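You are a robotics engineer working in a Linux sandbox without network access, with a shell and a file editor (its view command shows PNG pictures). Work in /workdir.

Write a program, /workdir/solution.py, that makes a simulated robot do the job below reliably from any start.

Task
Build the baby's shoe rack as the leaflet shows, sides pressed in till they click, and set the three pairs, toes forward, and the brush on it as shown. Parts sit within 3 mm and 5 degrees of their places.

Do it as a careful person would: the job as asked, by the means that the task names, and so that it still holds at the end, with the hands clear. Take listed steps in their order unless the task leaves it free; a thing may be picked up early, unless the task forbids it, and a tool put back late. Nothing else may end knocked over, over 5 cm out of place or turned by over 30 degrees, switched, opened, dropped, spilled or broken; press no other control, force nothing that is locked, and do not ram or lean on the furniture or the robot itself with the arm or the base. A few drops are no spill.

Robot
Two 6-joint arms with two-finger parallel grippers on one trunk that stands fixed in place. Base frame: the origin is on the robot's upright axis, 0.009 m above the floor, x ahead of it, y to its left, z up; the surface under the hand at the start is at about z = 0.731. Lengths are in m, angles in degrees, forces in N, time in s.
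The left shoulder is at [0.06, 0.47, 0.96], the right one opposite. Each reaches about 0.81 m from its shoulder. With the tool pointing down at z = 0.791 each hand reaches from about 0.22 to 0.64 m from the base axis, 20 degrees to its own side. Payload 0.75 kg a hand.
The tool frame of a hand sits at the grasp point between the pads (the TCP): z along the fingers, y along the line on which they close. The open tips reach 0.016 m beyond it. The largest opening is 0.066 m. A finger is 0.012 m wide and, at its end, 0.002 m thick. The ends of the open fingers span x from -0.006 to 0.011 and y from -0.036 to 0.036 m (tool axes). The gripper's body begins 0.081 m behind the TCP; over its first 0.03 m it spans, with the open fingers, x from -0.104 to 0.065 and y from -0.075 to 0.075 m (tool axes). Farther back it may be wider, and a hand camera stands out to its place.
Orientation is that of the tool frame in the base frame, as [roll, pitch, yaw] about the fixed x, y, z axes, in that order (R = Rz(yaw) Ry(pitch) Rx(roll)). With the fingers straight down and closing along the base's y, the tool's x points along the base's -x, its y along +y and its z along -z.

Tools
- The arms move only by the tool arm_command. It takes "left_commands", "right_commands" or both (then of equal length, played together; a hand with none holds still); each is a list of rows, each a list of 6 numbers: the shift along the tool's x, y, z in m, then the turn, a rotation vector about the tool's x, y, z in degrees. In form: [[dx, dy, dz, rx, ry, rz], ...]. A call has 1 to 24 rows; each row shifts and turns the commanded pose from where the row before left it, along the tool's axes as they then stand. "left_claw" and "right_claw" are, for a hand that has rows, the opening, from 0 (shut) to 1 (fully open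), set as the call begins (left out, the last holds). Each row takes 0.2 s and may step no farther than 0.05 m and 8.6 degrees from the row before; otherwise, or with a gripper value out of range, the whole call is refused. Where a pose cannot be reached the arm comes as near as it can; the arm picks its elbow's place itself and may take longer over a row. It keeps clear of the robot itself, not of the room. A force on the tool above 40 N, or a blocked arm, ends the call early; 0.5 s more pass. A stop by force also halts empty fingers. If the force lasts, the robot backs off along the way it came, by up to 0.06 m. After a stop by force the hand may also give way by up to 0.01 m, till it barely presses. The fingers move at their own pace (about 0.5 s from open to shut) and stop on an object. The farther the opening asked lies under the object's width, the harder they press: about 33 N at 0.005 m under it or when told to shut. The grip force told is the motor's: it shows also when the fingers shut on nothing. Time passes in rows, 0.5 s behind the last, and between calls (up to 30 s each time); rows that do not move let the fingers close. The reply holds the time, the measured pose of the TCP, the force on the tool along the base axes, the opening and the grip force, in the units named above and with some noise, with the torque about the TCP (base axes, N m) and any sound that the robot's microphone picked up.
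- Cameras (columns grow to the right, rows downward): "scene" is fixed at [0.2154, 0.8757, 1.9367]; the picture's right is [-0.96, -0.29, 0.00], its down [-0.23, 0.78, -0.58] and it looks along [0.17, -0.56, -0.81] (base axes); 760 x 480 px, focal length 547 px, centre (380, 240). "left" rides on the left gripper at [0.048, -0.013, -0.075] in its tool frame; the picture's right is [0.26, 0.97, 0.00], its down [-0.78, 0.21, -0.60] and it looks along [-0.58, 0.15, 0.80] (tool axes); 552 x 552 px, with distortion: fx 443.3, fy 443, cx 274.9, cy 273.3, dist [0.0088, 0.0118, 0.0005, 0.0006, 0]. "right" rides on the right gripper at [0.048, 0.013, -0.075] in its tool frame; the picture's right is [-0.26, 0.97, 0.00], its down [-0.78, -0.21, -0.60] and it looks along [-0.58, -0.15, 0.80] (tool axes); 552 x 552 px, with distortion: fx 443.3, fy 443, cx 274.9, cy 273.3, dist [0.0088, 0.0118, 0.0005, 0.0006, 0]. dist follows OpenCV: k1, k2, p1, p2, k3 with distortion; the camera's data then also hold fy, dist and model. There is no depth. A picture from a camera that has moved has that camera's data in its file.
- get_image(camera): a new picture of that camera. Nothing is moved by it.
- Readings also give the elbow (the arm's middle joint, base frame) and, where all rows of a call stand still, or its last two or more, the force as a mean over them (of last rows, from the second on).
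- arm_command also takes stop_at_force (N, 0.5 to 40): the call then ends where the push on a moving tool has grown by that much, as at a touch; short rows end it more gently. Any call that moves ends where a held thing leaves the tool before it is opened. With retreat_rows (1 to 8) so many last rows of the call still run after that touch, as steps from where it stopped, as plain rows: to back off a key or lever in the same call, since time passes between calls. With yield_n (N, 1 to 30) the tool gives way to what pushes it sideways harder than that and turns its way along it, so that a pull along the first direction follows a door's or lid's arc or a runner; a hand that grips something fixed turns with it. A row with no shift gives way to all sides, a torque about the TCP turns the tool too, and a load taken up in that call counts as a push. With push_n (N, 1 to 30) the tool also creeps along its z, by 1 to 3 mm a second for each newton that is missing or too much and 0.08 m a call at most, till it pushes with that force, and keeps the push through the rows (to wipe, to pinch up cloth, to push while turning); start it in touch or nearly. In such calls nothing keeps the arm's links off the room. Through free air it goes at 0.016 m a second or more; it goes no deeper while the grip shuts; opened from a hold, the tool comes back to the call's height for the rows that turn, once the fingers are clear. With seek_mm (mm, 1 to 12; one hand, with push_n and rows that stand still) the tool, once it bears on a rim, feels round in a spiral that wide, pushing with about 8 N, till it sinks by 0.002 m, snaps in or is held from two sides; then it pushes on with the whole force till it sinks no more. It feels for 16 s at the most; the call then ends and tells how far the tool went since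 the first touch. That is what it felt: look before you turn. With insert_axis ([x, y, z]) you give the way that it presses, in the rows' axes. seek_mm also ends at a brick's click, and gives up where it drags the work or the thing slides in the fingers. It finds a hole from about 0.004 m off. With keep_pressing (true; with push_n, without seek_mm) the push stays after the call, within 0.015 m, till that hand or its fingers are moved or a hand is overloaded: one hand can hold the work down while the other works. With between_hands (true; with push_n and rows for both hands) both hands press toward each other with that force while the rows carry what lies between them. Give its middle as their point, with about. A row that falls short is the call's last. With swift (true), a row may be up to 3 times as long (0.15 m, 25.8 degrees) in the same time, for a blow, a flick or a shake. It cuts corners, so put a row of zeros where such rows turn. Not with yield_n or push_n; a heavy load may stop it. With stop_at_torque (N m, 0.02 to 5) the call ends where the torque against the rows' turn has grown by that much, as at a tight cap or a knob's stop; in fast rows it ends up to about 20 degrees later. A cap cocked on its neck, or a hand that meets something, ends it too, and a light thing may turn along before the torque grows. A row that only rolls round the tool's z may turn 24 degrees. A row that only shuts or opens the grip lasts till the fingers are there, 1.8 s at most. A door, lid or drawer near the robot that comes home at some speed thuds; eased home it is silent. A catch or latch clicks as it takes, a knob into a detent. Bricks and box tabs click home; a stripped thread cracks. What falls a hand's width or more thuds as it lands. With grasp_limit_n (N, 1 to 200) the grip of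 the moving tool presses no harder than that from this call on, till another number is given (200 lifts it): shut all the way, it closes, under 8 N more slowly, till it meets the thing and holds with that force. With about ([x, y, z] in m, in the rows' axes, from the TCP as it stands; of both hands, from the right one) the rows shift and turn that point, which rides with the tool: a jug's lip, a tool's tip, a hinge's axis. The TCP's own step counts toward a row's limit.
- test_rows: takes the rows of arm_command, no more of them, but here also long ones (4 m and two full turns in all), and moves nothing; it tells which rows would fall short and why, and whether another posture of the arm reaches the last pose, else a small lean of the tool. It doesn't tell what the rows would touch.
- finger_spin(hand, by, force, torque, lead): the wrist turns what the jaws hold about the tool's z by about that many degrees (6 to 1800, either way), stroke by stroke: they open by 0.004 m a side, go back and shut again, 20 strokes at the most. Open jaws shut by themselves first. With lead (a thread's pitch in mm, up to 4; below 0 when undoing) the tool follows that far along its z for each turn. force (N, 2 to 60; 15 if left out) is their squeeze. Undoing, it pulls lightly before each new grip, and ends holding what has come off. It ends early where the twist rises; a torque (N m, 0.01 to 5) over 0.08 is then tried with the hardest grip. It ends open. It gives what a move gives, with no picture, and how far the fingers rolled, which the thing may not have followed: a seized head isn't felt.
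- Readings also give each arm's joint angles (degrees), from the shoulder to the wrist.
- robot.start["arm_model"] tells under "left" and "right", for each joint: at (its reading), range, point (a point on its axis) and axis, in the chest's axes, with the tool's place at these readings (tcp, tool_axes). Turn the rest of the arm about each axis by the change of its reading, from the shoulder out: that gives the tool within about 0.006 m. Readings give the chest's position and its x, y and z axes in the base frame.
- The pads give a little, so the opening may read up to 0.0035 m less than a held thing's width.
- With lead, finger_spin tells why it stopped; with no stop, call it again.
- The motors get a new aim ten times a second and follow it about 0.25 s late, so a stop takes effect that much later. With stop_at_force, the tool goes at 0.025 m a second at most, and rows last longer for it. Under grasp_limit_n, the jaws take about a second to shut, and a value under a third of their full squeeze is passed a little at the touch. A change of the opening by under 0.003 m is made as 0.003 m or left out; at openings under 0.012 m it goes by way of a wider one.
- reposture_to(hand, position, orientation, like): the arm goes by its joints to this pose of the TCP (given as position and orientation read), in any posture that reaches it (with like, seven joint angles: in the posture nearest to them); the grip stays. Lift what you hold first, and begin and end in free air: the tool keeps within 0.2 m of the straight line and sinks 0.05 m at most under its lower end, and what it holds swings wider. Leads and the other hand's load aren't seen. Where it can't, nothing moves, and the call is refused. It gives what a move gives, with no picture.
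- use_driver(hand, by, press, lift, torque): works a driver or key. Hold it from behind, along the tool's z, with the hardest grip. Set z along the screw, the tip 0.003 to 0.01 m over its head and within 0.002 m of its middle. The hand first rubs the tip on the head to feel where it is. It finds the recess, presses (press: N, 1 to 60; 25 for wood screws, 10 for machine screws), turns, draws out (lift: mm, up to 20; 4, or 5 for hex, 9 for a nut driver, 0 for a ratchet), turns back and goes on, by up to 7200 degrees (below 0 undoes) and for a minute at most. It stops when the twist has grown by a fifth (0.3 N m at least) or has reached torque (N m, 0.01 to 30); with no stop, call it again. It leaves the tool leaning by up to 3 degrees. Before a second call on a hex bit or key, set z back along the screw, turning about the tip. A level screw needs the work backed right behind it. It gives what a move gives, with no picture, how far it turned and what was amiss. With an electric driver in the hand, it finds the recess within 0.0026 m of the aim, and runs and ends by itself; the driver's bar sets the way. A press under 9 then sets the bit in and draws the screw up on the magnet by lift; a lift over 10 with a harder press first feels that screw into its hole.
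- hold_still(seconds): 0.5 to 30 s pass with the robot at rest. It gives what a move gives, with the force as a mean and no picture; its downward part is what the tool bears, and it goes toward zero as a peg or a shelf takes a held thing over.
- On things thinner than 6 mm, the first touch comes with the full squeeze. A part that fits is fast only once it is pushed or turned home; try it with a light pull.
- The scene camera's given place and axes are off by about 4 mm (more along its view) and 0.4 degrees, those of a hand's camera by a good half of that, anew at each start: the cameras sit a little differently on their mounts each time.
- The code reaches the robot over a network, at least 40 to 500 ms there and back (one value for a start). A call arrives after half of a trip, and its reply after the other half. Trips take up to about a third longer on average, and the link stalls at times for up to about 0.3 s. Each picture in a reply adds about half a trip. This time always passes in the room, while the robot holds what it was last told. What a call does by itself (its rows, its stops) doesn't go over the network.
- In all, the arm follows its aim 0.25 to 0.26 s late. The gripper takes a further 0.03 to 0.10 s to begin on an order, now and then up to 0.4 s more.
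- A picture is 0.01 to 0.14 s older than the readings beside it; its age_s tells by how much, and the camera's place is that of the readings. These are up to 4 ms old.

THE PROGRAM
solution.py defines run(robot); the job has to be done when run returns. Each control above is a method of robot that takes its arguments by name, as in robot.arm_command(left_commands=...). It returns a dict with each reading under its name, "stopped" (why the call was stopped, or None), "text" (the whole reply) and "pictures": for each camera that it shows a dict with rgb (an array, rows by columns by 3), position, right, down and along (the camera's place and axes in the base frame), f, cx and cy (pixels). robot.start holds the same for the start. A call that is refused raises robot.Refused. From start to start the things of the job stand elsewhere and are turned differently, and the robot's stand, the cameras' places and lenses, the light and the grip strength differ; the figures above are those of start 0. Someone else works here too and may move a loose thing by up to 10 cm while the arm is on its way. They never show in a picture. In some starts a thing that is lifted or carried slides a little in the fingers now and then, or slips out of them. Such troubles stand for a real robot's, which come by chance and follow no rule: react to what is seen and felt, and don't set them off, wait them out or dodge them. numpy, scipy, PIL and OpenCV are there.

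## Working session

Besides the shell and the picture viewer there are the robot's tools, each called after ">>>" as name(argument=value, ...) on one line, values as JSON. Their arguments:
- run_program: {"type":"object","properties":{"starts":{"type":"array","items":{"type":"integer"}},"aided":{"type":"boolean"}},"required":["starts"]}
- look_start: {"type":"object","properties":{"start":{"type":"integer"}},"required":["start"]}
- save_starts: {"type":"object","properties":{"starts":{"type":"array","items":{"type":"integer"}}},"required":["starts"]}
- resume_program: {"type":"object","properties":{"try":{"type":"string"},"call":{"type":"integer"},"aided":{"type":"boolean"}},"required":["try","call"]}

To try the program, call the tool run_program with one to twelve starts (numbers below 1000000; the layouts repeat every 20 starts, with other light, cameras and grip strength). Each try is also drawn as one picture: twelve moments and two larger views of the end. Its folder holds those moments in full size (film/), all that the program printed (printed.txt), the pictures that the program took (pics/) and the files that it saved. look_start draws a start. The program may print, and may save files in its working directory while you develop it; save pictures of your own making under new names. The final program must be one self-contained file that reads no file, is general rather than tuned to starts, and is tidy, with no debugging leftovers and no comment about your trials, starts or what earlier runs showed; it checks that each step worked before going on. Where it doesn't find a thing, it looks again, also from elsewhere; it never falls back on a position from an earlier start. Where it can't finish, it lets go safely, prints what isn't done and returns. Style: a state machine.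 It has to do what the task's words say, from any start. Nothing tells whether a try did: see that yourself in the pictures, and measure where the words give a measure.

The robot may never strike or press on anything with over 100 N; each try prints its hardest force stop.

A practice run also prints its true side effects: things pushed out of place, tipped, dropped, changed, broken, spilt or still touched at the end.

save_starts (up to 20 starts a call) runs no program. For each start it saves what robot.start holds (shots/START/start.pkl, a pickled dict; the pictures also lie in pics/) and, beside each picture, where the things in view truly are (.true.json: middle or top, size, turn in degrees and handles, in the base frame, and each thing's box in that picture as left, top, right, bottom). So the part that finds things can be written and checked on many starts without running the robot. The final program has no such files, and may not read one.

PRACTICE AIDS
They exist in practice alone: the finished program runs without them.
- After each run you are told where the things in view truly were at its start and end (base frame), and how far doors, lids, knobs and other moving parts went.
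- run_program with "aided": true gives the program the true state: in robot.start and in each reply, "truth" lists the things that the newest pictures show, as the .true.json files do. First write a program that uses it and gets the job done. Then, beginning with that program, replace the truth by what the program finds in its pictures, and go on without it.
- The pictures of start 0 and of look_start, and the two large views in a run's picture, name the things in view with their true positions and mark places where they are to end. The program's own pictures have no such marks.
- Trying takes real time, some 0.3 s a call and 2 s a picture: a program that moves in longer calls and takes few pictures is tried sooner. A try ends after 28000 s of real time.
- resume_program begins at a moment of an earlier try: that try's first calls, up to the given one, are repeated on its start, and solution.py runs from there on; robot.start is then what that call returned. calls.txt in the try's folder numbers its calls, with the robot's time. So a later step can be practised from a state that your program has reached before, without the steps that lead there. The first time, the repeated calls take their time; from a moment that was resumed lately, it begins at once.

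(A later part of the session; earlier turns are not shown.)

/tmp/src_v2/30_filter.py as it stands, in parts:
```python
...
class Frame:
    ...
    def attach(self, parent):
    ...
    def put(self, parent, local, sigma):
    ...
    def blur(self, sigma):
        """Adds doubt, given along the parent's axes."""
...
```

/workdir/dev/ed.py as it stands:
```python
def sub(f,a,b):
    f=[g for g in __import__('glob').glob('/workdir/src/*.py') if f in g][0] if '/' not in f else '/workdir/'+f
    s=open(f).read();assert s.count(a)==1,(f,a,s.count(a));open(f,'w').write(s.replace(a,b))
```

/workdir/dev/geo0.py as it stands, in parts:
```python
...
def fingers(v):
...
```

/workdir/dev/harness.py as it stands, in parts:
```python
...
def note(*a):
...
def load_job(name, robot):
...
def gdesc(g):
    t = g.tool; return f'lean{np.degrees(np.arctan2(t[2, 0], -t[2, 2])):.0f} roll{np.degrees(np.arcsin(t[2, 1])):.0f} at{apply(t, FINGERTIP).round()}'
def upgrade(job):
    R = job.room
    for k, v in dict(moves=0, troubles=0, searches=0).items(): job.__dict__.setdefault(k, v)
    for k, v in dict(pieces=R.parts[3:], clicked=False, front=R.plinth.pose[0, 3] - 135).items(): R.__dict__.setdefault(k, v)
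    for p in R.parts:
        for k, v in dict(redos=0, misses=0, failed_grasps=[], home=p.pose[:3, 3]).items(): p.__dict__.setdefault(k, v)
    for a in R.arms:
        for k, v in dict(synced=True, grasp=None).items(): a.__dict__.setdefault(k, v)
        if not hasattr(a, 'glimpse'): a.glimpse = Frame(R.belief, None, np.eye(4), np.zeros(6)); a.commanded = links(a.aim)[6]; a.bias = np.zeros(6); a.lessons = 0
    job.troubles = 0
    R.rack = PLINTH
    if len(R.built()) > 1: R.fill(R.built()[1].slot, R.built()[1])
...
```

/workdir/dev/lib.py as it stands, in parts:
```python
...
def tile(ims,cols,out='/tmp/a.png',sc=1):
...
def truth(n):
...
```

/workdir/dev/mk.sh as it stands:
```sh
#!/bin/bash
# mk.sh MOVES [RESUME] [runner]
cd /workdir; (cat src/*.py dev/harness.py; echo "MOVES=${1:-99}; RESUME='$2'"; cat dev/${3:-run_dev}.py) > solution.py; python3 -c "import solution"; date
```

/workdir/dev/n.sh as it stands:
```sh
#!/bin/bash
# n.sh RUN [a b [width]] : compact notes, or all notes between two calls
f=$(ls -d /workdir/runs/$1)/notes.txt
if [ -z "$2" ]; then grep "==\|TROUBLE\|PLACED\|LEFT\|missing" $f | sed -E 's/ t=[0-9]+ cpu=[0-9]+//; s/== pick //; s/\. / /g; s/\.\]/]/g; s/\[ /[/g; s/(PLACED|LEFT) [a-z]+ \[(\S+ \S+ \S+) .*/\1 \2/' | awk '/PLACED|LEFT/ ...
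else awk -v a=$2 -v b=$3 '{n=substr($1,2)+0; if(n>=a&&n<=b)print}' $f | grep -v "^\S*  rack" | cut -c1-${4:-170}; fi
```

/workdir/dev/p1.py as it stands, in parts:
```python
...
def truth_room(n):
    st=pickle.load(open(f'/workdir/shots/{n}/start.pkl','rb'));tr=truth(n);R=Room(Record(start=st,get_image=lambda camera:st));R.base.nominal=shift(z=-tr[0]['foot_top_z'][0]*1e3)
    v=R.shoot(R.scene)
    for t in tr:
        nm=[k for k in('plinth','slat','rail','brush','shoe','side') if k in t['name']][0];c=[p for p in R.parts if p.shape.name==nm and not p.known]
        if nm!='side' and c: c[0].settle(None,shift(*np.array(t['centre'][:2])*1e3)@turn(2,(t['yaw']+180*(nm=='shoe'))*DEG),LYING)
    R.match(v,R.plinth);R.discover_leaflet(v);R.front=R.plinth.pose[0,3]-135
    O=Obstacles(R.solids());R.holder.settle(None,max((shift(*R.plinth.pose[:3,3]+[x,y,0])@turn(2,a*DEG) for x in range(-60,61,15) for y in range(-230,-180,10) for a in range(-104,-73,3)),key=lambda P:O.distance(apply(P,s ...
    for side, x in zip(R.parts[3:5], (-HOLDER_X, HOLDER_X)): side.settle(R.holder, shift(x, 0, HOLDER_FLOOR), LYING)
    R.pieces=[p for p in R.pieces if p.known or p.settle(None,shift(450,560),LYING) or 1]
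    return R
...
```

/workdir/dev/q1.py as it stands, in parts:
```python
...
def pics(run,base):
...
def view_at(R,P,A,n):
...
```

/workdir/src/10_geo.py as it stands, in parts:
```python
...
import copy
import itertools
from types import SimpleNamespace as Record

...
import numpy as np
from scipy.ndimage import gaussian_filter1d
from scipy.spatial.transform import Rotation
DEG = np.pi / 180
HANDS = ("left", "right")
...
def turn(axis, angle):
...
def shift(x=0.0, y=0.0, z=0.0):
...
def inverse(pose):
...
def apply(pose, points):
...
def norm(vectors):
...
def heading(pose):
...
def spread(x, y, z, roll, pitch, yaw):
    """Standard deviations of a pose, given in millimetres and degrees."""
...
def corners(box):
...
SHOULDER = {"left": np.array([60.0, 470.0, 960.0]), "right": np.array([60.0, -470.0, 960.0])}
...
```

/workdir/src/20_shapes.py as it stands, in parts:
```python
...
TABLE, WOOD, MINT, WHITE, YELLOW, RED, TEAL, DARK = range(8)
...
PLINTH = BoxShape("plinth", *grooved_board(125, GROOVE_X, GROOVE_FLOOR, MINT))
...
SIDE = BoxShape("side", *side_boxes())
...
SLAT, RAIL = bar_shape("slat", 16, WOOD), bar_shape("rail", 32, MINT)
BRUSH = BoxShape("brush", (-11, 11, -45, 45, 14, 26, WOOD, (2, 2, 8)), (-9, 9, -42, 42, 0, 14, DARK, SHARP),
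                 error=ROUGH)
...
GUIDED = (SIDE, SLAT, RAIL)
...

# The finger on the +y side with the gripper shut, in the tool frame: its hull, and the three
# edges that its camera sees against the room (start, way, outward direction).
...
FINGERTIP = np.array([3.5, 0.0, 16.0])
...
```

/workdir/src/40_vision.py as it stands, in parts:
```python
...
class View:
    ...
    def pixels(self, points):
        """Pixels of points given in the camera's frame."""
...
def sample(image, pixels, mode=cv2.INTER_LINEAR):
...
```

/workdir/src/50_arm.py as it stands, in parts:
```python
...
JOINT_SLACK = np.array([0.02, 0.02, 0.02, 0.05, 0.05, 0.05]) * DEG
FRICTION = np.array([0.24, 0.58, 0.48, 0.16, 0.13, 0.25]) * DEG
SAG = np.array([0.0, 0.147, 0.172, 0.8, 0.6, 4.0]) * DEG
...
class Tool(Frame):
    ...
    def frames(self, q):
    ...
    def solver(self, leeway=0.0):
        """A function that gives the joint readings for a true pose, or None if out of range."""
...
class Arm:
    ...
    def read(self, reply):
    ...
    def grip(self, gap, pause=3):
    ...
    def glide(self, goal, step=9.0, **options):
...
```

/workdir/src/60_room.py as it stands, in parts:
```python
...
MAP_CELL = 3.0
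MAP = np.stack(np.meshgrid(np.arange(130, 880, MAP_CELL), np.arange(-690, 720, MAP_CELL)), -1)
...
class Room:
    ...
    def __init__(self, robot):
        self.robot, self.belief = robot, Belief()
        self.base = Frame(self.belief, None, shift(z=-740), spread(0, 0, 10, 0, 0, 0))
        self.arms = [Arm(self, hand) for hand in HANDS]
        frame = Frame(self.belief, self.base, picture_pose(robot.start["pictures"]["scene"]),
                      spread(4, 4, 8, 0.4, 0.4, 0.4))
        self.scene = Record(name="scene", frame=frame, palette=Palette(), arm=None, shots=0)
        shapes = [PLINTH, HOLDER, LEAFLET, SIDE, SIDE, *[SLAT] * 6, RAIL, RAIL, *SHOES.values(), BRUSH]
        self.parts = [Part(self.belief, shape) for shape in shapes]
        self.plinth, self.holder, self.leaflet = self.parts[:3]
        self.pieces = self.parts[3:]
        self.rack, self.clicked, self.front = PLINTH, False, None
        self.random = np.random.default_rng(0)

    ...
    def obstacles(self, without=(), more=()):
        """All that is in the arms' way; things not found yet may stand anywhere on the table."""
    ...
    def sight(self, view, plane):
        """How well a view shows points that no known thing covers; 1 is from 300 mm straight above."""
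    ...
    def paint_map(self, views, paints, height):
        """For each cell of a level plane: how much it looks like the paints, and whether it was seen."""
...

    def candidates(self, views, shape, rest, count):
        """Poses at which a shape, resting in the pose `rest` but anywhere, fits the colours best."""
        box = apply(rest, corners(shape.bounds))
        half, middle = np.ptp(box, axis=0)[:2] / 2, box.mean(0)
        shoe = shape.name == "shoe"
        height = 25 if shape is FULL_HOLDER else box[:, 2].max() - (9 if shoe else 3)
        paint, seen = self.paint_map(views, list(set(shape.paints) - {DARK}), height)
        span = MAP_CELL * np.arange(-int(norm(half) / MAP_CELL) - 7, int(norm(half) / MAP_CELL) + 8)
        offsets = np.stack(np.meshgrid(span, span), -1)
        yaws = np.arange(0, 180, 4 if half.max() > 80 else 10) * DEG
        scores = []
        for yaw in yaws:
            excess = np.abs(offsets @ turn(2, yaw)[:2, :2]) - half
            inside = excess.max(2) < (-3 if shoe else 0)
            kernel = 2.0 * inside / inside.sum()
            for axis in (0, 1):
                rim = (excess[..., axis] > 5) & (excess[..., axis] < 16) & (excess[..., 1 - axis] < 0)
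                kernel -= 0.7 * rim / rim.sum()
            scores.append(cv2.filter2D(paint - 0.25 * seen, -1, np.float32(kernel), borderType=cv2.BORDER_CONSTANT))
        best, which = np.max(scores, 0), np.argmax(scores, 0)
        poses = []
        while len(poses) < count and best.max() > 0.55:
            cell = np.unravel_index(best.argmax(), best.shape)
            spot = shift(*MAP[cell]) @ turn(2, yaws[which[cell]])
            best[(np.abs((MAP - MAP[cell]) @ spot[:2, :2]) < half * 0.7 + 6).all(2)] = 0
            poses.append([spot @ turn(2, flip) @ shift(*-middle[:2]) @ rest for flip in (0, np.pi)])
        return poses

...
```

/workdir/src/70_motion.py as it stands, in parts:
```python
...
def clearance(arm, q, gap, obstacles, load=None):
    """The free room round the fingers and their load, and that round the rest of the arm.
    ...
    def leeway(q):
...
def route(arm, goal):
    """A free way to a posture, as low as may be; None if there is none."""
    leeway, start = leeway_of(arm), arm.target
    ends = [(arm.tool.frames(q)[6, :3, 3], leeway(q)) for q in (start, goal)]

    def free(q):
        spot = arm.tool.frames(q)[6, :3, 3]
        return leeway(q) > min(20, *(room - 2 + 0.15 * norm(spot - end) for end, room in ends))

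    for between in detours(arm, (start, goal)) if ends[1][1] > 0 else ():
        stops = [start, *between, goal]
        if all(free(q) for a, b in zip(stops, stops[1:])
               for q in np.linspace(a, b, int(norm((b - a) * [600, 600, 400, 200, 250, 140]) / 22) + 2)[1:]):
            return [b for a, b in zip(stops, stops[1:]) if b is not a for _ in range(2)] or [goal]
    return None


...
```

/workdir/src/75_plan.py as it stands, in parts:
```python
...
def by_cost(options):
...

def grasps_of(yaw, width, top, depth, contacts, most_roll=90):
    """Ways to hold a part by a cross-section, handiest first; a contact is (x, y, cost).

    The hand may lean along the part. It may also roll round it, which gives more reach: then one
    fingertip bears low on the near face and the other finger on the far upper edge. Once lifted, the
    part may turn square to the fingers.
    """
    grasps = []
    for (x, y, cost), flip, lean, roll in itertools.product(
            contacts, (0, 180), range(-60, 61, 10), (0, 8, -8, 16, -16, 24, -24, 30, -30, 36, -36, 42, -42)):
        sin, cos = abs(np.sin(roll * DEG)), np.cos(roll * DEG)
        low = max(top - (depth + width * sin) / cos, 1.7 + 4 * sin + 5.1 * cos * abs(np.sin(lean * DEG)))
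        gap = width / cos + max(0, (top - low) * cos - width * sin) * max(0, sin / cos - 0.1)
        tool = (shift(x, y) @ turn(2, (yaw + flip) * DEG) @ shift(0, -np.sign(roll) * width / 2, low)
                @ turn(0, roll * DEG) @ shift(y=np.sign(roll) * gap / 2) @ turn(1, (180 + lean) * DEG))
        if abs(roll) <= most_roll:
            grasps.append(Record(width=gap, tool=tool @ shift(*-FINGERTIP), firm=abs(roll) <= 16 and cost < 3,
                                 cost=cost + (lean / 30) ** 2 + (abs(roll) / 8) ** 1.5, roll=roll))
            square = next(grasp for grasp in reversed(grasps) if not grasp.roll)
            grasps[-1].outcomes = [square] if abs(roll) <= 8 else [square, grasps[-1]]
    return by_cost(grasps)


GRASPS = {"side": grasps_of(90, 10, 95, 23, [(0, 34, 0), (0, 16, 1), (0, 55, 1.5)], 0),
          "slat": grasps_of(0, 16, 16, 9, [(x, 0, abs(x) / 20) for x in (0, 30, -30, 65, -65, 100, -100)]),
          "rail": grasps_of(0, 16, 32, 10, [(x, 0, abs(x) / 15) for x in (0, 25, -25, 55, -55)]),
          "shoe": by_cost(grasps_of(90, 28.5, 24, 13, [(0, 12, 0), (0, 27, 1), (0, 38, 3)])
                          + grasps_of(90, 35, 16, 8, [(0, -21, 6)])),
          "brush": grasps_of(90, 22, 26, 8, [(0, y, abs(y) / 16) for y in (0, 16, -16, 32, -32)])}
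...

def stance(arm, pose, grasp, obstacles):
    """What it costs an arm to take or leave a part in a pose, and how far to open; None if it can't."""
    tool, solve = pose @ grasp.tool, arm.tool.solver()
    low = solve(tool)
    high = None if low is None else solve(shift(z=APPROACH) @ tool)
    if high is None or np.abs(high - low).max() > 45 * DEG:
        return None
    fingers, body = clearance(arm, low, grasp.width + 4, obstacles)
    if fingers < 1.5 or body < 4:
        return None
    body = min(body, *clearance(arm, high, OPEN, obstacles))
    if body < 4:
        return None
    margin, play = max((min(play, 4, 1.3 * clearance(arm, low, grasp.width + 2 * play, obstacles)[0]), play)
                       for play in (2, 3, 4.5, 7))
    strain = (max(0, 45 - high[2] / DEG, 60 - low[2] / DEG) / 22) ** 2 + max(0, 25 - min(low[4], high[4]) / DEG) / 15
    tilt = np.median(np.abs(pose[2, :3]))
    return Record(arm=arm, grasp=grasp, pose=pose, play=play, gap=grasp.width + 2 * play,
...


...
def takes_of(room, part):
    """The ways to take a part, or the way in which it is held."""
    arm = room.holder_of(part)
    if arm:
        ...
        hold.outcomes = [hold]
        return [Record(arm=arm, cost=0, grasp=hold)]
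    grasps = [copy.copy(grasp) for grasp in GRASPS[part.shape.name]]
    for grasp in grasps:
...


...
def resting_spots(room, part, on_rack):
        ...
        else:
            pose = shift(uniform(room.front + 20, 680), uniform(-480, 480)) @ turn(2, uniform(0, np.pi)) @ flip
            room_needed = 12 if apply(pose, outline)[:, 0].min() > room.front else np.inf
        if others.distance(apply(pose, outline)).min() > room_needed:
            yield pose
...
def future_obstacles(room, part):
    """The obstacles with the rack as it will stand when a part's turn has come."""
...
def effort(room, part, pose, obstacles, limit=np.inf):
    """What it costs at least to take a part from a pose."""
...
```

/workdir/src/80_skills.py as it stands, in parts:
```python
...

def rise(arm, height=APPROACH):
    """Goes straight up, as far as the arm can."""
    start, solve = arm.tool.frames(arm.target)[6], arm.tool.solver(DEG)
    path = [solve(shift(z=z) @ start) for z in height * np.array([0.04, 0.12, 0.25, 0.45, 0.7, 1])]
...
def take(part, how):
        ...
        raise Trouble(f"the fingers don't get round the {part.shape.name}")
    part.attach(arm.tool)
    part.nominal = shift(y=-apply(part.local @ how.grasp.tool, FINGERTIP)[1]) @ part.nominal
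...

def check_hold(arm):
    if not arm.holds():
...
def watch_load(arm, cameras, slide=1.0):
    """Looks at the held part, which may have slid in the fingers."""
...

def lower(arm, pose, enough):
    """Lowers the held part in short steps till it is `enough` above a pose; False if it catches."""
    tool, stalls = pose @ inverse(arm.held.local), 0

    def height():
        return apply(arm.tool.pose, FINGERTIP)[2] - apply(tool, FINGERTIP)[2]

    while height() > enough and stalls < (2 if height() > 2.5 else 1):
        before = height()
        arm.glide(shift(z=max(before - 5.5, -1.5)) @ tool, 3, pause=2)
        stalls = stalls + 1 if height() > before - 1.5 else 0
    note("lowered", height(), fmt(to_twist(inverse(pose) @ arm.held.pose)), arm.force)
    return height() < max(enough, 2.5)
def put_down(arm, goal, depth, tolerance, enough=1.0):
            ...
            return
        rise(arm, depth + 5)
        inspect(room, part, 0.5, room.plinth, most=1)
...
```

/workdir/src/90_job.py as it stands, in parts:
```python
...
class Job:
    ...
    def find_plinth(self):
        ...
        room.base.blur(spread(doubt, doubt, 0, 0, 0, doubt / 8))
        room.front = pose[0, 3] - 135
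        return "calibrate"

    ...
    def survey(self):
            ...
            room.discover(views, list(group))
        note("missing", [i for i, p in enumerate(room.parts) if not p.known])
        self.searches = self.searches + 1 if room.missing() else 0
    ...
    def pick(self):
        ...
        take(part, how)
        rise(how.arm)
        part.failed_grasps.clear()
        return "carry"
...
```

```bash
cp -r /workdir/src /tmp/src_v3; cd /workdir/dev; python3 - <<'E'
from ed import sub
import re
s=open('../src/75_plan.py').read()
a=s.index('def grasps_of');b=s.index('def stance(')
s=s[:a]+'''def grasps_of(shape, face, width, top, depth, contacts, most_roll=90, crosswise=False):
    """Ways to hold a part that lies on a face; a contact is (place along the part, place across it, cost).

    The hand may lean along the part. It may also roll round it, which gives more reach: then one
    fingertip bears low on the near face and the other finger on the far upper edge. Once lifted, the
    part mostly turns square to the fingers.
    """
    grasps, frame = [], inverse(resting(shape, face)) @ turn(2, 90 * DEG * long_axis(shape))
    for (along, across, cost), flip, lean, roll in itertools.product(
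            contacts, (0, 180), range(-60, 61, 10), (0, 8, -8, 16, -16, 24, -24, 30, -30, 36, -36, 42, -42)):
        sin, cos = abs(np.sin(roll * DEG)), np.cos(roll * DEG)
        low = max(top - (depth + width * sin) / cos, 1.7 + 4 * sin + 5.1 * cos * abs(np.sin(lean * DEG)))
        overlap = (top - low) * cos - width * sin
        if abs(roll) <= most_roll and overlap > (0 if shape.name == "shoe" else 2):
            gap = width / cos + overlap * max(0, sin / cos - 0.1)
            section = frame @ shift(along, across) @ turn(2, (flip + 90 * crosswise) * DEG)
            rolled = shift(0, -np.sign(roll) * width / 2, low) @ turn(0, roll * DEG) @ shift(y=np.sign(roll) * gap / 2)
            hand = turn(1, (180 + lean) * DEG) @ shift(*-FINGERTIP)
            square = Record(width=width, tool=section @ shift(z=top - overlap) @ hand, cost=cost + (lean / 30) ** 2,
                            up=frame[:3, 2], roll=0, firm=abs(roll) <= 16 and cost < 3)
            grasp = Record(width=gap, tool=section @ rolled @ hand, cost=square.cost + (abs(roll) / 8) ** 1.5,
                           up=square.up, roll=roll, firm=square.firm)
            grasp.outcomes = [square] if abs(roll) <= 24 else [square, grasp]
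            grasps.append(grasp)
    return grasps


@functools.cache
def grasps_for(shape, face):
    """All the ways to hold a part that lies on a face, handiest first."""
    if shape is SIDE:
        across = 27.5 * (face - 2)
        kinds = [(40, 10, 9, [(-30, across, 0), (-62, across, 3)], 8)] if face else \\
            [(10, 95, 23, [(34, 0, 0), (16, 0, 1), (55, 0, 1.5)], 0)]
    elif shape is SLAT:
        kinds = [(16, 16, 9, [(x, 0, abs(x) / 20) for x in (0, 30, -30, 65, -65, 92, -92, 118, -118)])]
    elif shape is RAIL:
        kinds = [(*((16, 32), (32, 16))[face % 2], 10, [(x, 0, abs(x) / 15) for x in (0, 25, -25, 55, -55, 90, -90)])]
    elif shape is BRUSH:
        kinds = [(*((22, 26, 8), (26, 22, 11), (22, 26, 21), (26, 22, 11))[face],
                  [(y, 0, abs(y) / 16) for y in (0, 16, -16, 32, -32)])]
    else:
        kinds = [(28.5, 24, 13, [(12, 0, 0), (27, 0, 1), (38, 0, 3)]), (35, 16, 8, [(-21, 0, 6)])]
    return by_cost(grasp for kind in kinds for grasp in grasps_of(shape, face, *kind))


# Round one of a side's teeth, with the fingertips on the floors of the notches: this can't slip in a push.
TOOTH_GRASPS = by_cost(grasps_of(SIDE, 0, 15, 95, 6, [(36, 0, 0)], 0, True))


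'''+s[b:]
s=s.replace('for grasp in GRASPS[part.shape.name]]','for grasp in grasps_for(part.shape, 0)]').replace('GRASPS[part.shape.name]','grasps_for(part.shape, 0)')
s=s.replace('''            pose = shift(uniform(room.front + 20, 680), uniform(-480, 480)) @ turn(2, uniform(0, np.pi)) @ flip
            room_needed = 12 if apply(pose, outline)[:, 0].min() > room.front else np.inf''','''            pose = shift(uniform(250, 680), uniform(-480, 480)) @ turn(2, uniform(0, np.pi)) @ flip
            room_needed = 12 if room.inland(apply(pose, outline)).min() > 25 else np.inf''')
open('../src/75_plan.py','w').write(s)
sub('10_geo','import itertools\n','import functools\nimport itertools\n')
sub('20_shapes','''# The finger on the +y side''','''
def long_axis(shape):
    return int(shape.bounds[4] > shape.bounds[3])


def resting(shape, face):
    """The pose of a shape that lies on the table after `face` quarter turns round its length."""
    pose = turn(long_axis(shape), face * np.pi / 2) @ shift(z=-shape.bounds[5] / 2)
    return shift(z=-apply(pose, corners(shape.bounds))[:, 2].min()) @ pose


# The finger on the +y side''')
sub('60_room','self.rack, self.clicked, self.front = PLINTH, False, None','self.rack, self.clicked, self.table = PLINTH, False, None')
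sub('60_room','''    def candidates(self''','''    def map_table(self, views):
        """Notes for each cell of the map how far it lies inside what was seen to be the table top."""
        bare = np.uint8(self.paint_map(views, [TABLE], 0)[0] > 0.5)
        for part in self.parts:
            if part.known and part is not self.leaflet:
                cells = (apply(part.pose, corners(part.shape.bounds))[:, :2] - MAP[0, 0]) / MAP_CELL
                cv2.fillConvexPoly(bare, cv2.convexHull(np.int32(cells)), 1)
        bare = np.pad(cv2.medianBlur(bare, 5), 20)
        top = binary_fill_holes(cv2.morphologyEx(bare, cv2.MORPH_CLOSE, np.ones((17, 17), np.uint8)))
        labels = cv2.connectedComponents(np.uint8(top))[1]
        top = np.uint8(labels == np.bincount(labels[top]).argmax())
        self.table = MAP_CELL * cv2.distanceTransform(top, cv2.DIST_L2, 3)[20:-20, 20:-20]

    def inland(self, points):
        return sample(self.table, (points[:, :2] - MAP[0, 0]) / MAP_CELL)

    def candidates(self''')
sub('10_geo','import gaussian_filter1d','import binary_fill_holes, gaussian_filter1d')
sub('90_job','''        room.front = pose[0, 3] - 135
''','')
sub('90_job','''        note("missing"''','''        if room.table is None:
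            room.map_table(views)
        note("missing"''')
sub('70_motion','''    ends = [(arm.tool.frames(q)[6, :3, 3], leeway(q)) for q in (start, goal)]
''','''    ends = [(arm.tool.frames(q)[6, :3, 3], leeway(q)) for q in (start, goal)]
    brink = arm.held and min(70, *arm.room.inland(np.array([end for end, _ in ends])) - 15)
''')
sub('70_motion','''        spot = arm.tool.frames(q)[6, :3, 3]
        return''','''        spot = arm.tool.frames(q)[6, :3, 3]
        if arm.held and arm.room.inland(spot[None])[0] < brink:
            return False
        return''')
sub('70_motion','as low as may be; None if there is none.','as low as may be and with a load over the table; None if there is none.')
sub('50_arm','[0.24, 0.58, 0.48, 0.16, 0.13, 0.25]','[0.25, 0.66, 0.42, 0.14, 0.12, 0.28]')
s=open('../src/80_skills.py').read()
a=s.index('    part.attach(arm.tool)');b=s.index('def check_hold')
s=s[:a]+'''    clasp(arm, part, how.grasp)


def clasp(arm, part, grasp):
    part.attach(arm.tool)
    part.nominal = shift(y=-apply(part.local @ grasp.tool, FINGERTIP)[1]) @ part.nominal
    part.blur(SETTLING)
    arm.held, arm.grasp = part, grasp
    arm.glimpse.put(part, np.eye(4), 2 * part.shape.error + spread(0.3, 0.3, 0.7, 0.5, 0.3, 0.1))
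    arm.grip(0, 5)
    note("closed", arm.gap, "of", grasp.width)
    watch_load(arm, [] if grasp.roll else [arm.camera], 0)
    part.blur(SETTLING * [1, 0.3, 1, 1, 1, 0.3])


def lift(arm):
    """Lifts what was taken; the opening tells whether it has turned square to the fingers."""
    part, grasp, square = arm.held, arm.grasp, arm.grasp.outcomes[0]
    rise(arm)
    if grasp.roll and (abs(grasp.roll) <= 16 or arm.gap < 0.47 * (grasp.width + square.width)):
        arm.grasp = square
        part.put(arm.tool, part.local @ grasp.tool @ inverse(square.tool), SETTLING * [4, 1, 4, 2, 1, 1.5])


'''+s[b:]
s=s.replace('''skills

def rise''','''skills

SETTLING = spread(0.5, 1, 0.5, 1.5, 1, 1.5)


def rise''')
a=s.index('def lower');b=s.index('    note("lowered"')
s=s[:a]+'''def lower(arm, pose, enough):
    """Lowers the held part in short steps till it is `enough` above a pose; False if it catches."""
    tool, touch = pose @ inverse(arm.held.local), 6.5 if arm.held.shape in GUIDED else 4.5

    def height():
        return apply(arm.tool.pose, FINGERTIP)[2] - apply(tool, FINGERTIP)[2]

    aim = height()
    while enough < height() < aim + 14 and norm(arm.force * [0.7, 0.7, 1]) < touch:
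        aim -= np.clip(height() + 1, 2, 4)
        arm.glide(shift(z=aim) @ tool, 3, pause=2)
'''+s[b:]
s=s.replace('rise(arm, depth + 5)','rise(arm, depth + 18)')
open('../src/80_skills.py','w').write(s)
sub('90_job','        rise(how.arm)\n','        lift(how.arm)\n')
sub('dev/p1.py',"R.front=R.plinth.pose[0,3]-135","fake_table(R)")
sub('dev/harness.py',", front=R.plinth.pose[0, 3] - 135","")
sub('dev/harness.py',"    job.troubles = 0\n","    job.troubles = 0; job.comeback = 'choose'\n    if not hasattr(R, 'table'): fake_table(R)\n")
sub('dev/harness.py',"def upgrade(job):","""def fake_table(R):
    P = R.plinth.pose if R.plinth.pose[0, 1] > 0 else R.plinth.pose @ turn(2, np.pi); p = apply(inverse(P), np.dstack([MAP, 0 * MAP[..., 0]]))
    R.table = np.float32(np.maximum(0, np.min([p[..., 1] + 165, 500 - p[..., 1], 620 - np.abs(p[..., 0])], 0)))
def upgrade(job):""")
E
grep -n "GRASPS\b" ../src/*.py | head; (timeout 550 python3 p1.py 1 3 5 8 9 10 > /tmp/p1a.txt 2>&1 &) ; timeout 550 python3 p1.py 11 12 13 14 17 18 2>&1 | cut -c1-330; sleep 20; cut -c1-330 /tmp/p1a.txt
```

```text
../src/75_plan.py:101:TOOTH_GRASPS = by_cost(grasps_of(SIDE, 0, 15, 95, 6, [(36, 0, 0)], 0, True))
../src/90_job.py:148:        ways = stances(room, [part.pose], TOOTH_GRASPS, room.obstacles([part]))
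11 L1:  si4R-0/0(4)>z16...... sl6L-0/-8(1) sl5L-0/-30(10)>z0....... sh17R20/0(4)>z100. sh18R-30/-8(2) br19R30/16(6) DONE 20 41 s
12 L1:  si3R-0/0(4)>z16..... sl6L10/8(1). sl5L-0/-30(16)>z0... sh15R-30/-8(2).. sh14R-30/8(2) sh17R-0/0(4)>z100.. br19R-10/16(2) DONE 20 37 s
13 L1:  si4R10/0(4)>z16............ sh13R10/-8(1) sh14R-40/8(5) sh17R-40/0(6)>z100 sh17L10/8(1) sh18R-40/0(4) br19R-10/-36(11)>z0. DONE 20 26 s
14 L1:  si3R10/0(4)>z16....... sl5L-0/-30(11)>z0... sh14R10/0(4)>z100. sh13R30/-8(7)>z100. sh16R10/0(4)>z100.... br19R30/0(5)>z100. DONE 23 39 s
17 L1:  sh18L-30/30(10)>z0 si4R30/0(5)>z16....... sl9L-10/8(1).. sh15R-0/0(4)>z45. sh16R-0/0(4)>z45... sh17R30/0(5)>z100 sh17L-0/8(1) sh18L30/0(5)>z0.. DONE 23 20 s
18 L1:  br19L30/-24(8)>z0 si4R20/0(4)>z16.......... sh15R20/0(4)>z45... sh17R-0/0(0)>z0 sh17R-0/0(0)>z0 sh17R-0/0(0)>z0 sh17R-0/0(0)>z0 sh17R-0/0(0)>z0 sh17R-0/0(0)>z0 sh17R-0/0(0)>z0 sh17R-0/0(0)>z0 sh17R-0/0(0)>z0 sh17R-0/0(0)>z0 sh17R-0/0(0)>z0 sh17R-0/0(0)>z0 sh17R-0/0(0)>z0 sh17R-0/0(0)>z0 sh17R-0/0(0)>z0 sh17R-0/0(0)>z0 sh
1 L1:  br19L30/0(1)>z0 si3R30/0(5)>z16....... sl5L-10/8(2).... sh13R30/30(11)>z0.. sh17R30/0(5)>z100. sh18R30/0(6)>z100 sh18L-0/-8(1). DONE 22 22 s
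3 L1:  si3R-0/0(4)>z16..... sl6L10/8(1) sl9L10/8(2) sl10L-0/-30(17)>z0... sh15R-0/0(4)>z45. sh16R10/8(2).. sh17R10/0(5)>z100. sh18R-0/0(6)>z100. br19R10/-8(1) DONE 22 29 s
5 L1:  si4R-0/0(4)>z16...... sl5L-0/-8(1) sl10L10/-16(4).. sh15R-0/0(4)>z45.. sh13R10/8(3). sh17R20/0(4)>z100... DONE 20 20 s
8 L1:  sh13L-40/-24(7)>z0 si4R10/0(4)>z16....... sl7L30/-16(5)...... sh17R40/8(8)>z100. sh18R10/0(5)>z0.. DONE 21 24 s
9 L1:  si4R20/0(4)>z16...... sl10L10/-8(4) sl9L-0/30(12)>z0. ra11L40/0(4). sh15R-0/0(4)>z45. sh16R-0/0(4)>z45. sh13R-0/0(4)>z45.. sh17R20/0(6)>z100. sh18R-0/0(0)>z0 sh18R20/0(6)>z100. br19R40/8(6) DONE 25 31 s
10 L1:  br19L-30/0(1)>z0 sh17L-50/16(11)>z0 si3R-0/0(4)>z16..... sl7L-0/8(1) sl6L-0/-8(1) sl5L10/-24(14)>z0... sh15R-0/0(4)>z45... sh14R-20/8(2). sh18R-20/0(5)>z100.. DONE 23 40 s
```

```bash
cd /workdir/dev; sed -n 23,40p p1.py | cut -c1-200; cat > /tmp/x.py <<'E'
from p1 import *
R=truth_room(18)
for p in R.pieces[10:]:
    T=takes_of(R,p);print(R.parts.index(p),p.pose[:3,3].round(),round(heading(p.pose)/DEG),len(T),T and (gdesc(T[0].grasp),round(T[0].cost,1)), round(effort(R,p,p.pose,future_obstacles(R,p)),1))
print(R.holder.pose[:3,3],R.leaflet.pose[:3,3])
E
PYTHONPATH=. python3 /tmp/x.py
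```

```text
        else: s+='.'
        m.part.settle(None,m.leave.pose,LYING);m.part.slot=m.slot
    return s+' LOOP'
if __name__=='__main__':
  for n in map(int,sys.argv[1:]):
    R=truth_room(n);t=time.time();print(f'{n} L{int(R.leaflet.known)}:',simulate(R),round(time.time()-t),'s',flush=True)Traceback (most recent call last):
  File "/tmp/x.py", line 1, in <module>
    from p1 import *
  File "/workdir/dev/p1.py", line 1, in <module>
    from lib import *
  File "/workdir/dev/lib.py", line 2, in <module>
    for f in sorted(glob.glob('/workdir/src/*.py'))+['/workdir/dev/harness.py']: exec(compile(open(f).read(),f,'exec'))
                                                                                 ~~~~^^^^^^^^^^^^^^^^^^^^^^^^^^^^^^^^^^
  File "/workdir/src/10_geo.py", line 14, in <module>
    import cv2
ModuleNotFoundError: No module named 'cv2'
```

>>> look_start(start=14)

```text
t: 0.0
left_position: [0.4142, 0.3067, 0.9848]
left_orientation: [179.5, -1.2, 179.9]
left_contact_force: [0.0, 0.5, -0.4]
left_moment: [-0.01, 0.01, -0.03]
left_finger_gap: 0.0659
left_finger_force: 0.1
left_joint angles: [24.8, 8.2, 0.0, 94.1, 0.0, 79.0, 24.7]
left_elbow: [0.1519, 0.4269, 1.248]
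right_position: [0.3473, -0.0511, 0.9706]
right_orientation: [-178.9, -0.8, -179.5]
right_contact_force: [0.4, 0.1, -0.4]
right_moment: [0.01, 0.03, 0.0]
right_finger_gap: 0.0659
right_finger_force: 0.1
right_joint angles: [55.5, 32.9, 0.0, 58.9, 0.0, 89.6, 55.0]
right_elbow: [0.1799, -0.294, 1.1801]
chest position: [-0.0001, 0.0002, 0.9599]
chest axes: [[1.0, 0.0, 0.0], [0.0, 1.0, 0.0], [0.0, 0.0, 1.0]]
pictures: runs/024_start14/pics/000_scene.png, runs/024_start14/pics/000_right.png, runs/024_start14/pics/000_left.png
```

```bash
cd /workdir/dev; cp /tmp/x.py x2.py; python3 x2.py
```

```text
13 [ 767. -289.    0.] -154 0 [] inf
14 [ 446. -310.    0.] -70 60 ('lean-0 roll0 at[ 0. 12. 11.]', np.float64(0.0)) 0.0
15 [ 660. -309.    0.] 139 77 ('lean20 roll0 at[ 0. 12. 11.]', np.float64(0.2)) 0.2
16 [ 575. -246.    0.] -76 23 ('lean-0 roll8 at[-0. 12.  9.]', np.float64(0.7)) 0.7
17 [ 513. -379.    0.] 131 145 ('lean-0 roll0 at[ 0. 12. 11.]', np.float64(0.0)) 0.0
18 [450. 560.   0.] 0 144 ('lean-0 roll0 at[ 0. 12. 11.]', np.float64(0.0)) 0.0
19 [660.  64.   0.] -179 37 ('lean30 roll-24 at[ -1. -32.  13.]', np.float64(6.1)) inf
[ 403.977 -177.065    0.   ] [701.42  106.268  -0.594]
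```

```bash
cd /workdir/dev; sed -n '/^SHOE_SECTIONS/,/^# Its/p' ../src/20_shapes.py; sed -n '/^JOINT_LOW/p;/^JOINT_HIGH/p;/^SHOULDER/p' ../src/10_geo.py; sed -n '95,114p' ../src/10_geo.py
```

```text
SHOE_SECTIONS = np.array([
    [-50.7, 6.8, 1.5, 15.4, 22.7], [-49.0, 6.4, 7.1, 14.4, 21.7], [-43.0, 5.6, 11.9, 12.3, 19.9],
    [-33.0, 4.2, 15.4, 9.4, 18.2], [-20.0, 2.6, 17.7, 7.3, 19.9], [-6.0, 1.2, 15.3, 6.6, 24.8],
    [10.0, 0.1, 14.3, 7.1, 30.0], [27.0, -0.6, 14.0, 8.4, 30.8], [41.0, -0.8, 12.5, 10.5, 29.4],
    [48.5, -0.9, 9.5, 11.9, 27.3], [52.1, -1.0, 2.0, 12.6, 24.1]])
# Its strap: both y, middle x, half width, lower z, upper z; then the roundness of upper and strap.
SHOULDER = {"left": np.array([60.0, 470.0, 960.0]), "right": np.array([60.0, -470.0, 960.0])}
JOINT_LOW = np.array([-150, -35, 24, -150, 8, -171]) * DEG
JOINT_HIGH = np.array([150, 69.5, 168, 150, 122, 171]) * DEG

# -------------------------------------------------------------- kinematics

SHOULDER = {"left": np.array([60.0, 470.0, 960.0]), "right": np.array([60.0, -470.0, 960.0])}
UPPER_ARM, FOREARM, HAND = np.array([59.55, 0.0, 300.0]), 300.0, 199.7
JOINT_AXES = (2, 1, 1, 0, 1, 0)
JOINT_LOW = np.array([-150, -35, 24, -150, 8, -171]) * DEG
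JOINT_HIGH = np.array([150, 69.5, 168, 150, 122, 171]) * DEG


def links(q):
    """Frames of the six joints and of the tool, relative to the shoulder."""
    waist = turn(2, q[0])
    shoulder = waist @ turn(1, q[1])
    elbow = shoulder @ shift(*UPPER_ARM) @ turn(1, q[2] - np.pi / 2)
    forearm = elbow @ shift(FOREARM) @ turn(0, q[3])
    wrist = forearm @ turn(1, q[4])
    flange = wrist @ turn(0, q[5])
    return np.array([waist, shoulder, elbow, forearm, wrist, flange,
                     flange @ shift(HAND) @ turn(1, np.pi / 2)])
```

View /workdir/runs/024_start14/pics/000_scene.png

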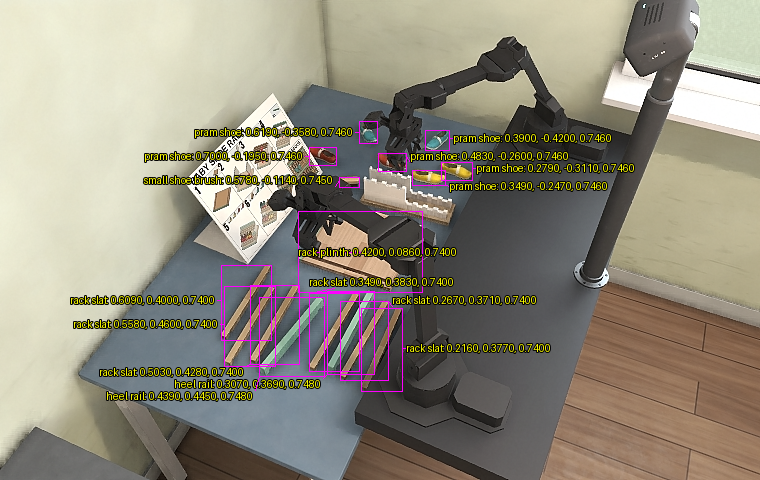

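```bash
cd /workdir/dev; ./n.sh 023_start108 70 93 | grep "in hand\|closed\|lowered"; python3 - <<'E'
from ed import sub
sub('75_plan','overlap > (0 if shape.name','overlap > (-3 if shape.name')
sub('75_plan','gap = width / cos + overlap *','overlap = max(overlap, 2)\n            gap = width / cos + overlap *')
E
cat > x2.py <<'E'
from q1 import *
ims=[]
for n in (100,101,102,103,104,105,107,108):
    run=f'023_start{n}';P,A=pics(run,0);f=sorted(glob.glob(f'/workdir/runs/{run}/job*.pkl'))[0];R=load_job(f,None).room;e=int(f[-8:-4])
    V=[view_at(R,P,A,k) for k in P if 8<k<=e];R.map_table(V)
    pl=np.dstack([MAP,0*MAP[...,0]]);W=[R.sight(v,pl)[...,None]**2+1e-9 for v in V];im=np.uint8(sum(w*sample(v.rgb,v.pixels(apply(inverse(v.pose),pl))) for v,w in zip(V,W))/sum(W))[...,::-1].copy()
    im[(R.table>0)&(R.table<7)]=(0,0,255);ims.append(im)
tile(ims,8,sc=.62)
E
python3 x2.py
```

```text
[79] closed 29.90 of 32.77
[80] in hand [ 1.95 2.27 -0.91 1.05 -1.46 -0.94] 2.53 gap 29.90
[82] in hand [ 1.7 2.3 -0.86 1.63 -1. -0.46] 2.65 gap 29.90
[84] in hand [ 1.5 1.66 -0.74 0.76 -0.81 -0.68] 2.59 gap 29.80
[88] in hand [ 1.53 1.68 -0.67 0.65 -1.06 -0.9 ] 2.55 gap 29.80
[89] lowered -0.26 [ 0.8 -1.55 -0.24 -0.13 -0.04 0.01] [ 0.1 -0.38 0.43]
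```

View /tmp/a.png

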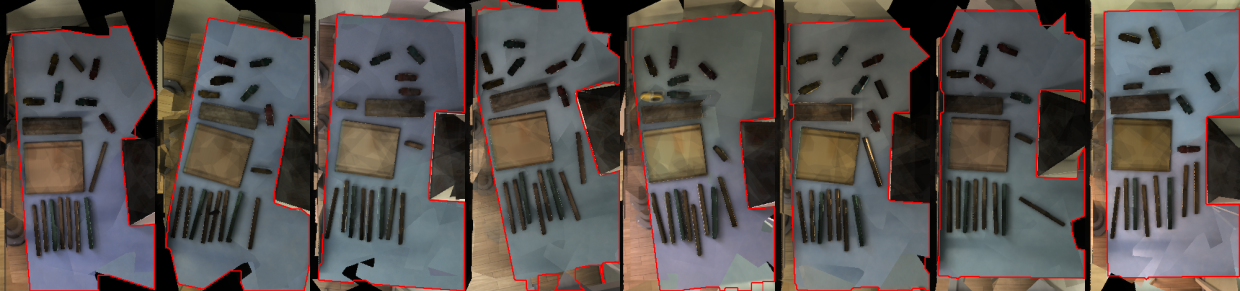

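```bash
cd /workdir/dev; python3 - <<'E'
from ed import sub
sub('75_plan','[square] if abs(roll) <= 24 else','[square] if abs(roll) <= 8 else')
sub('80_skills','abs(grasp.roll) <= 16 or','abs(grasp.roll) <= 8 or')
E
(timeout 400 python3 m1.py 18 2>&1 | tail -3 | cut -c1-600) && ./mk.sh 40
```

```text
Not done; not in place: shoe, shoe, shoe, brush.
18 placed 13 moves 71 t 4239 calls 2396 cpu 101 ('shoe', (-6.2, 'F', ['take', 'glide'])) set_down shoe: the shoe doesn't go into its place ('shoe', (-10.6, 'F', ['take', 'glide'])) set_down shoe: the shoe doesn't go into its place set_down shoe: the shoe doesn't go into its place set_down shoe: the shoe doesn't go into its place ('shoe', (-2.3, 'F', ['let_go', 'rise']))
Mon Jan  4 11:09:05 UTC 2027
```

```bash
cd /workdir/dev; cat > x2.py <<'E'
from p1 import *
R=truth_room(18);p=R.parts[13]
T=takes_of(R,p);print(len(T),[(gdesc(t.grasp),round(t.cost,1)) for t in T[:3]])
a=R.arms[1];s=a.tool.solver(30*DEG);O=R.obstacles([p]);n=0
for g in grasps_for(p.shape,0):
    t=p.pose@g.tool;q=s(t);h=s(shift(z=60)@t)
    if q is not None and q[1]<72*DEG and n<8: n+=1;print(gdesc(g),(q/DEG).round(),h is not None and (h/DEG).round(),np.round(clearance(a,q,g.width+4,O),1))
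E
python3 x2.py
```

```text
0 []
```

```bash
cd /workdir/dev; cat > x2.py <<'E'
from p1 import *
R=truth_room(18);print(R.base.pose[2,3]);a=R.arms[1];s=a.tool.solver()
for tilt in (0,10,20,30,36,42,50,60):
    rs=[r for r in range(400,850,3) if s(shift(60+r,-470,6)@turn(1,(180-tilt)*DEG)@shift(*-FINGERTIP)) is not None];r=max(rs)
    print(tilt,r,(s(shift(60+r,-470,6)@turn(1,(180-tilt)*DEG)@shift(*-FINGERTIP))/DEG).round()[1:3],end='; ')
print()
for n in range(20):
    o=[]
    for t in truth(n):
        c=np.array(t['centre'][:2])*1e3;d=min((c-SHOULDER[h][:2] for h in HANDS),key=norm);ax=t['yaw']+(90 if 'shoe' in t['name'] else 0)
        if norm(d)>630: o.append('%s %d/%d'%(t['name'].split()[-1],norm(d),abs((ax-np.degrees(np.arctan2(d[1],d[0]))+90)%180-90)))
    print(n,*o,end=' | ')
E
python3 x2.py
```

```text
-751.8253121493165
0 595 [69. 29.]; 10 631 [68. 31.]; 20 667 [69. 31.]; 30 700 [69. 33.]; 36 715 [69. 36.]; 42 730 [69. 38.]; 50 742 [69. 43.]; Traceback (most recent call last):
  File "/workdir/dev/x2.py", line 4, in <module>
    rs=[r for r in range(400,850,3) if s(shift(60+r,-470,6)@turn(1,(180-tilt)*DEG)@shift(*-FINGERTIP)) is not None];r=max(rs)
                                                                                                                      ~~~^^^^
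ValueError: max() iterable argument is empty
```

```bash
cd /workdir/dev; sed -i 's/,50,60)/,50,55)/' x2.py; python3 x2.py 2>&1 | tail -3 | cut -c150-
```

```text
 | 7 brush 690/17 | 8 slat 661/67 shoe 725/33 shoe 703/43 | 9 slat 690/83 brush 739/33 | 10 shoe 642/45 shoe 717/83 brush 658/4 | 11 shoe 647/13 brush 688/64 | 12 shoe 640/45 | 13 shoe 697/20 brush 698/81 | 14 shoe 696/36 | 15 brush 690/81 | 16 brush 725/9 | 17 shoe 728/59 | 18 shoe 729/78 brush 724/54 | 19 brush 657/33 | 
```

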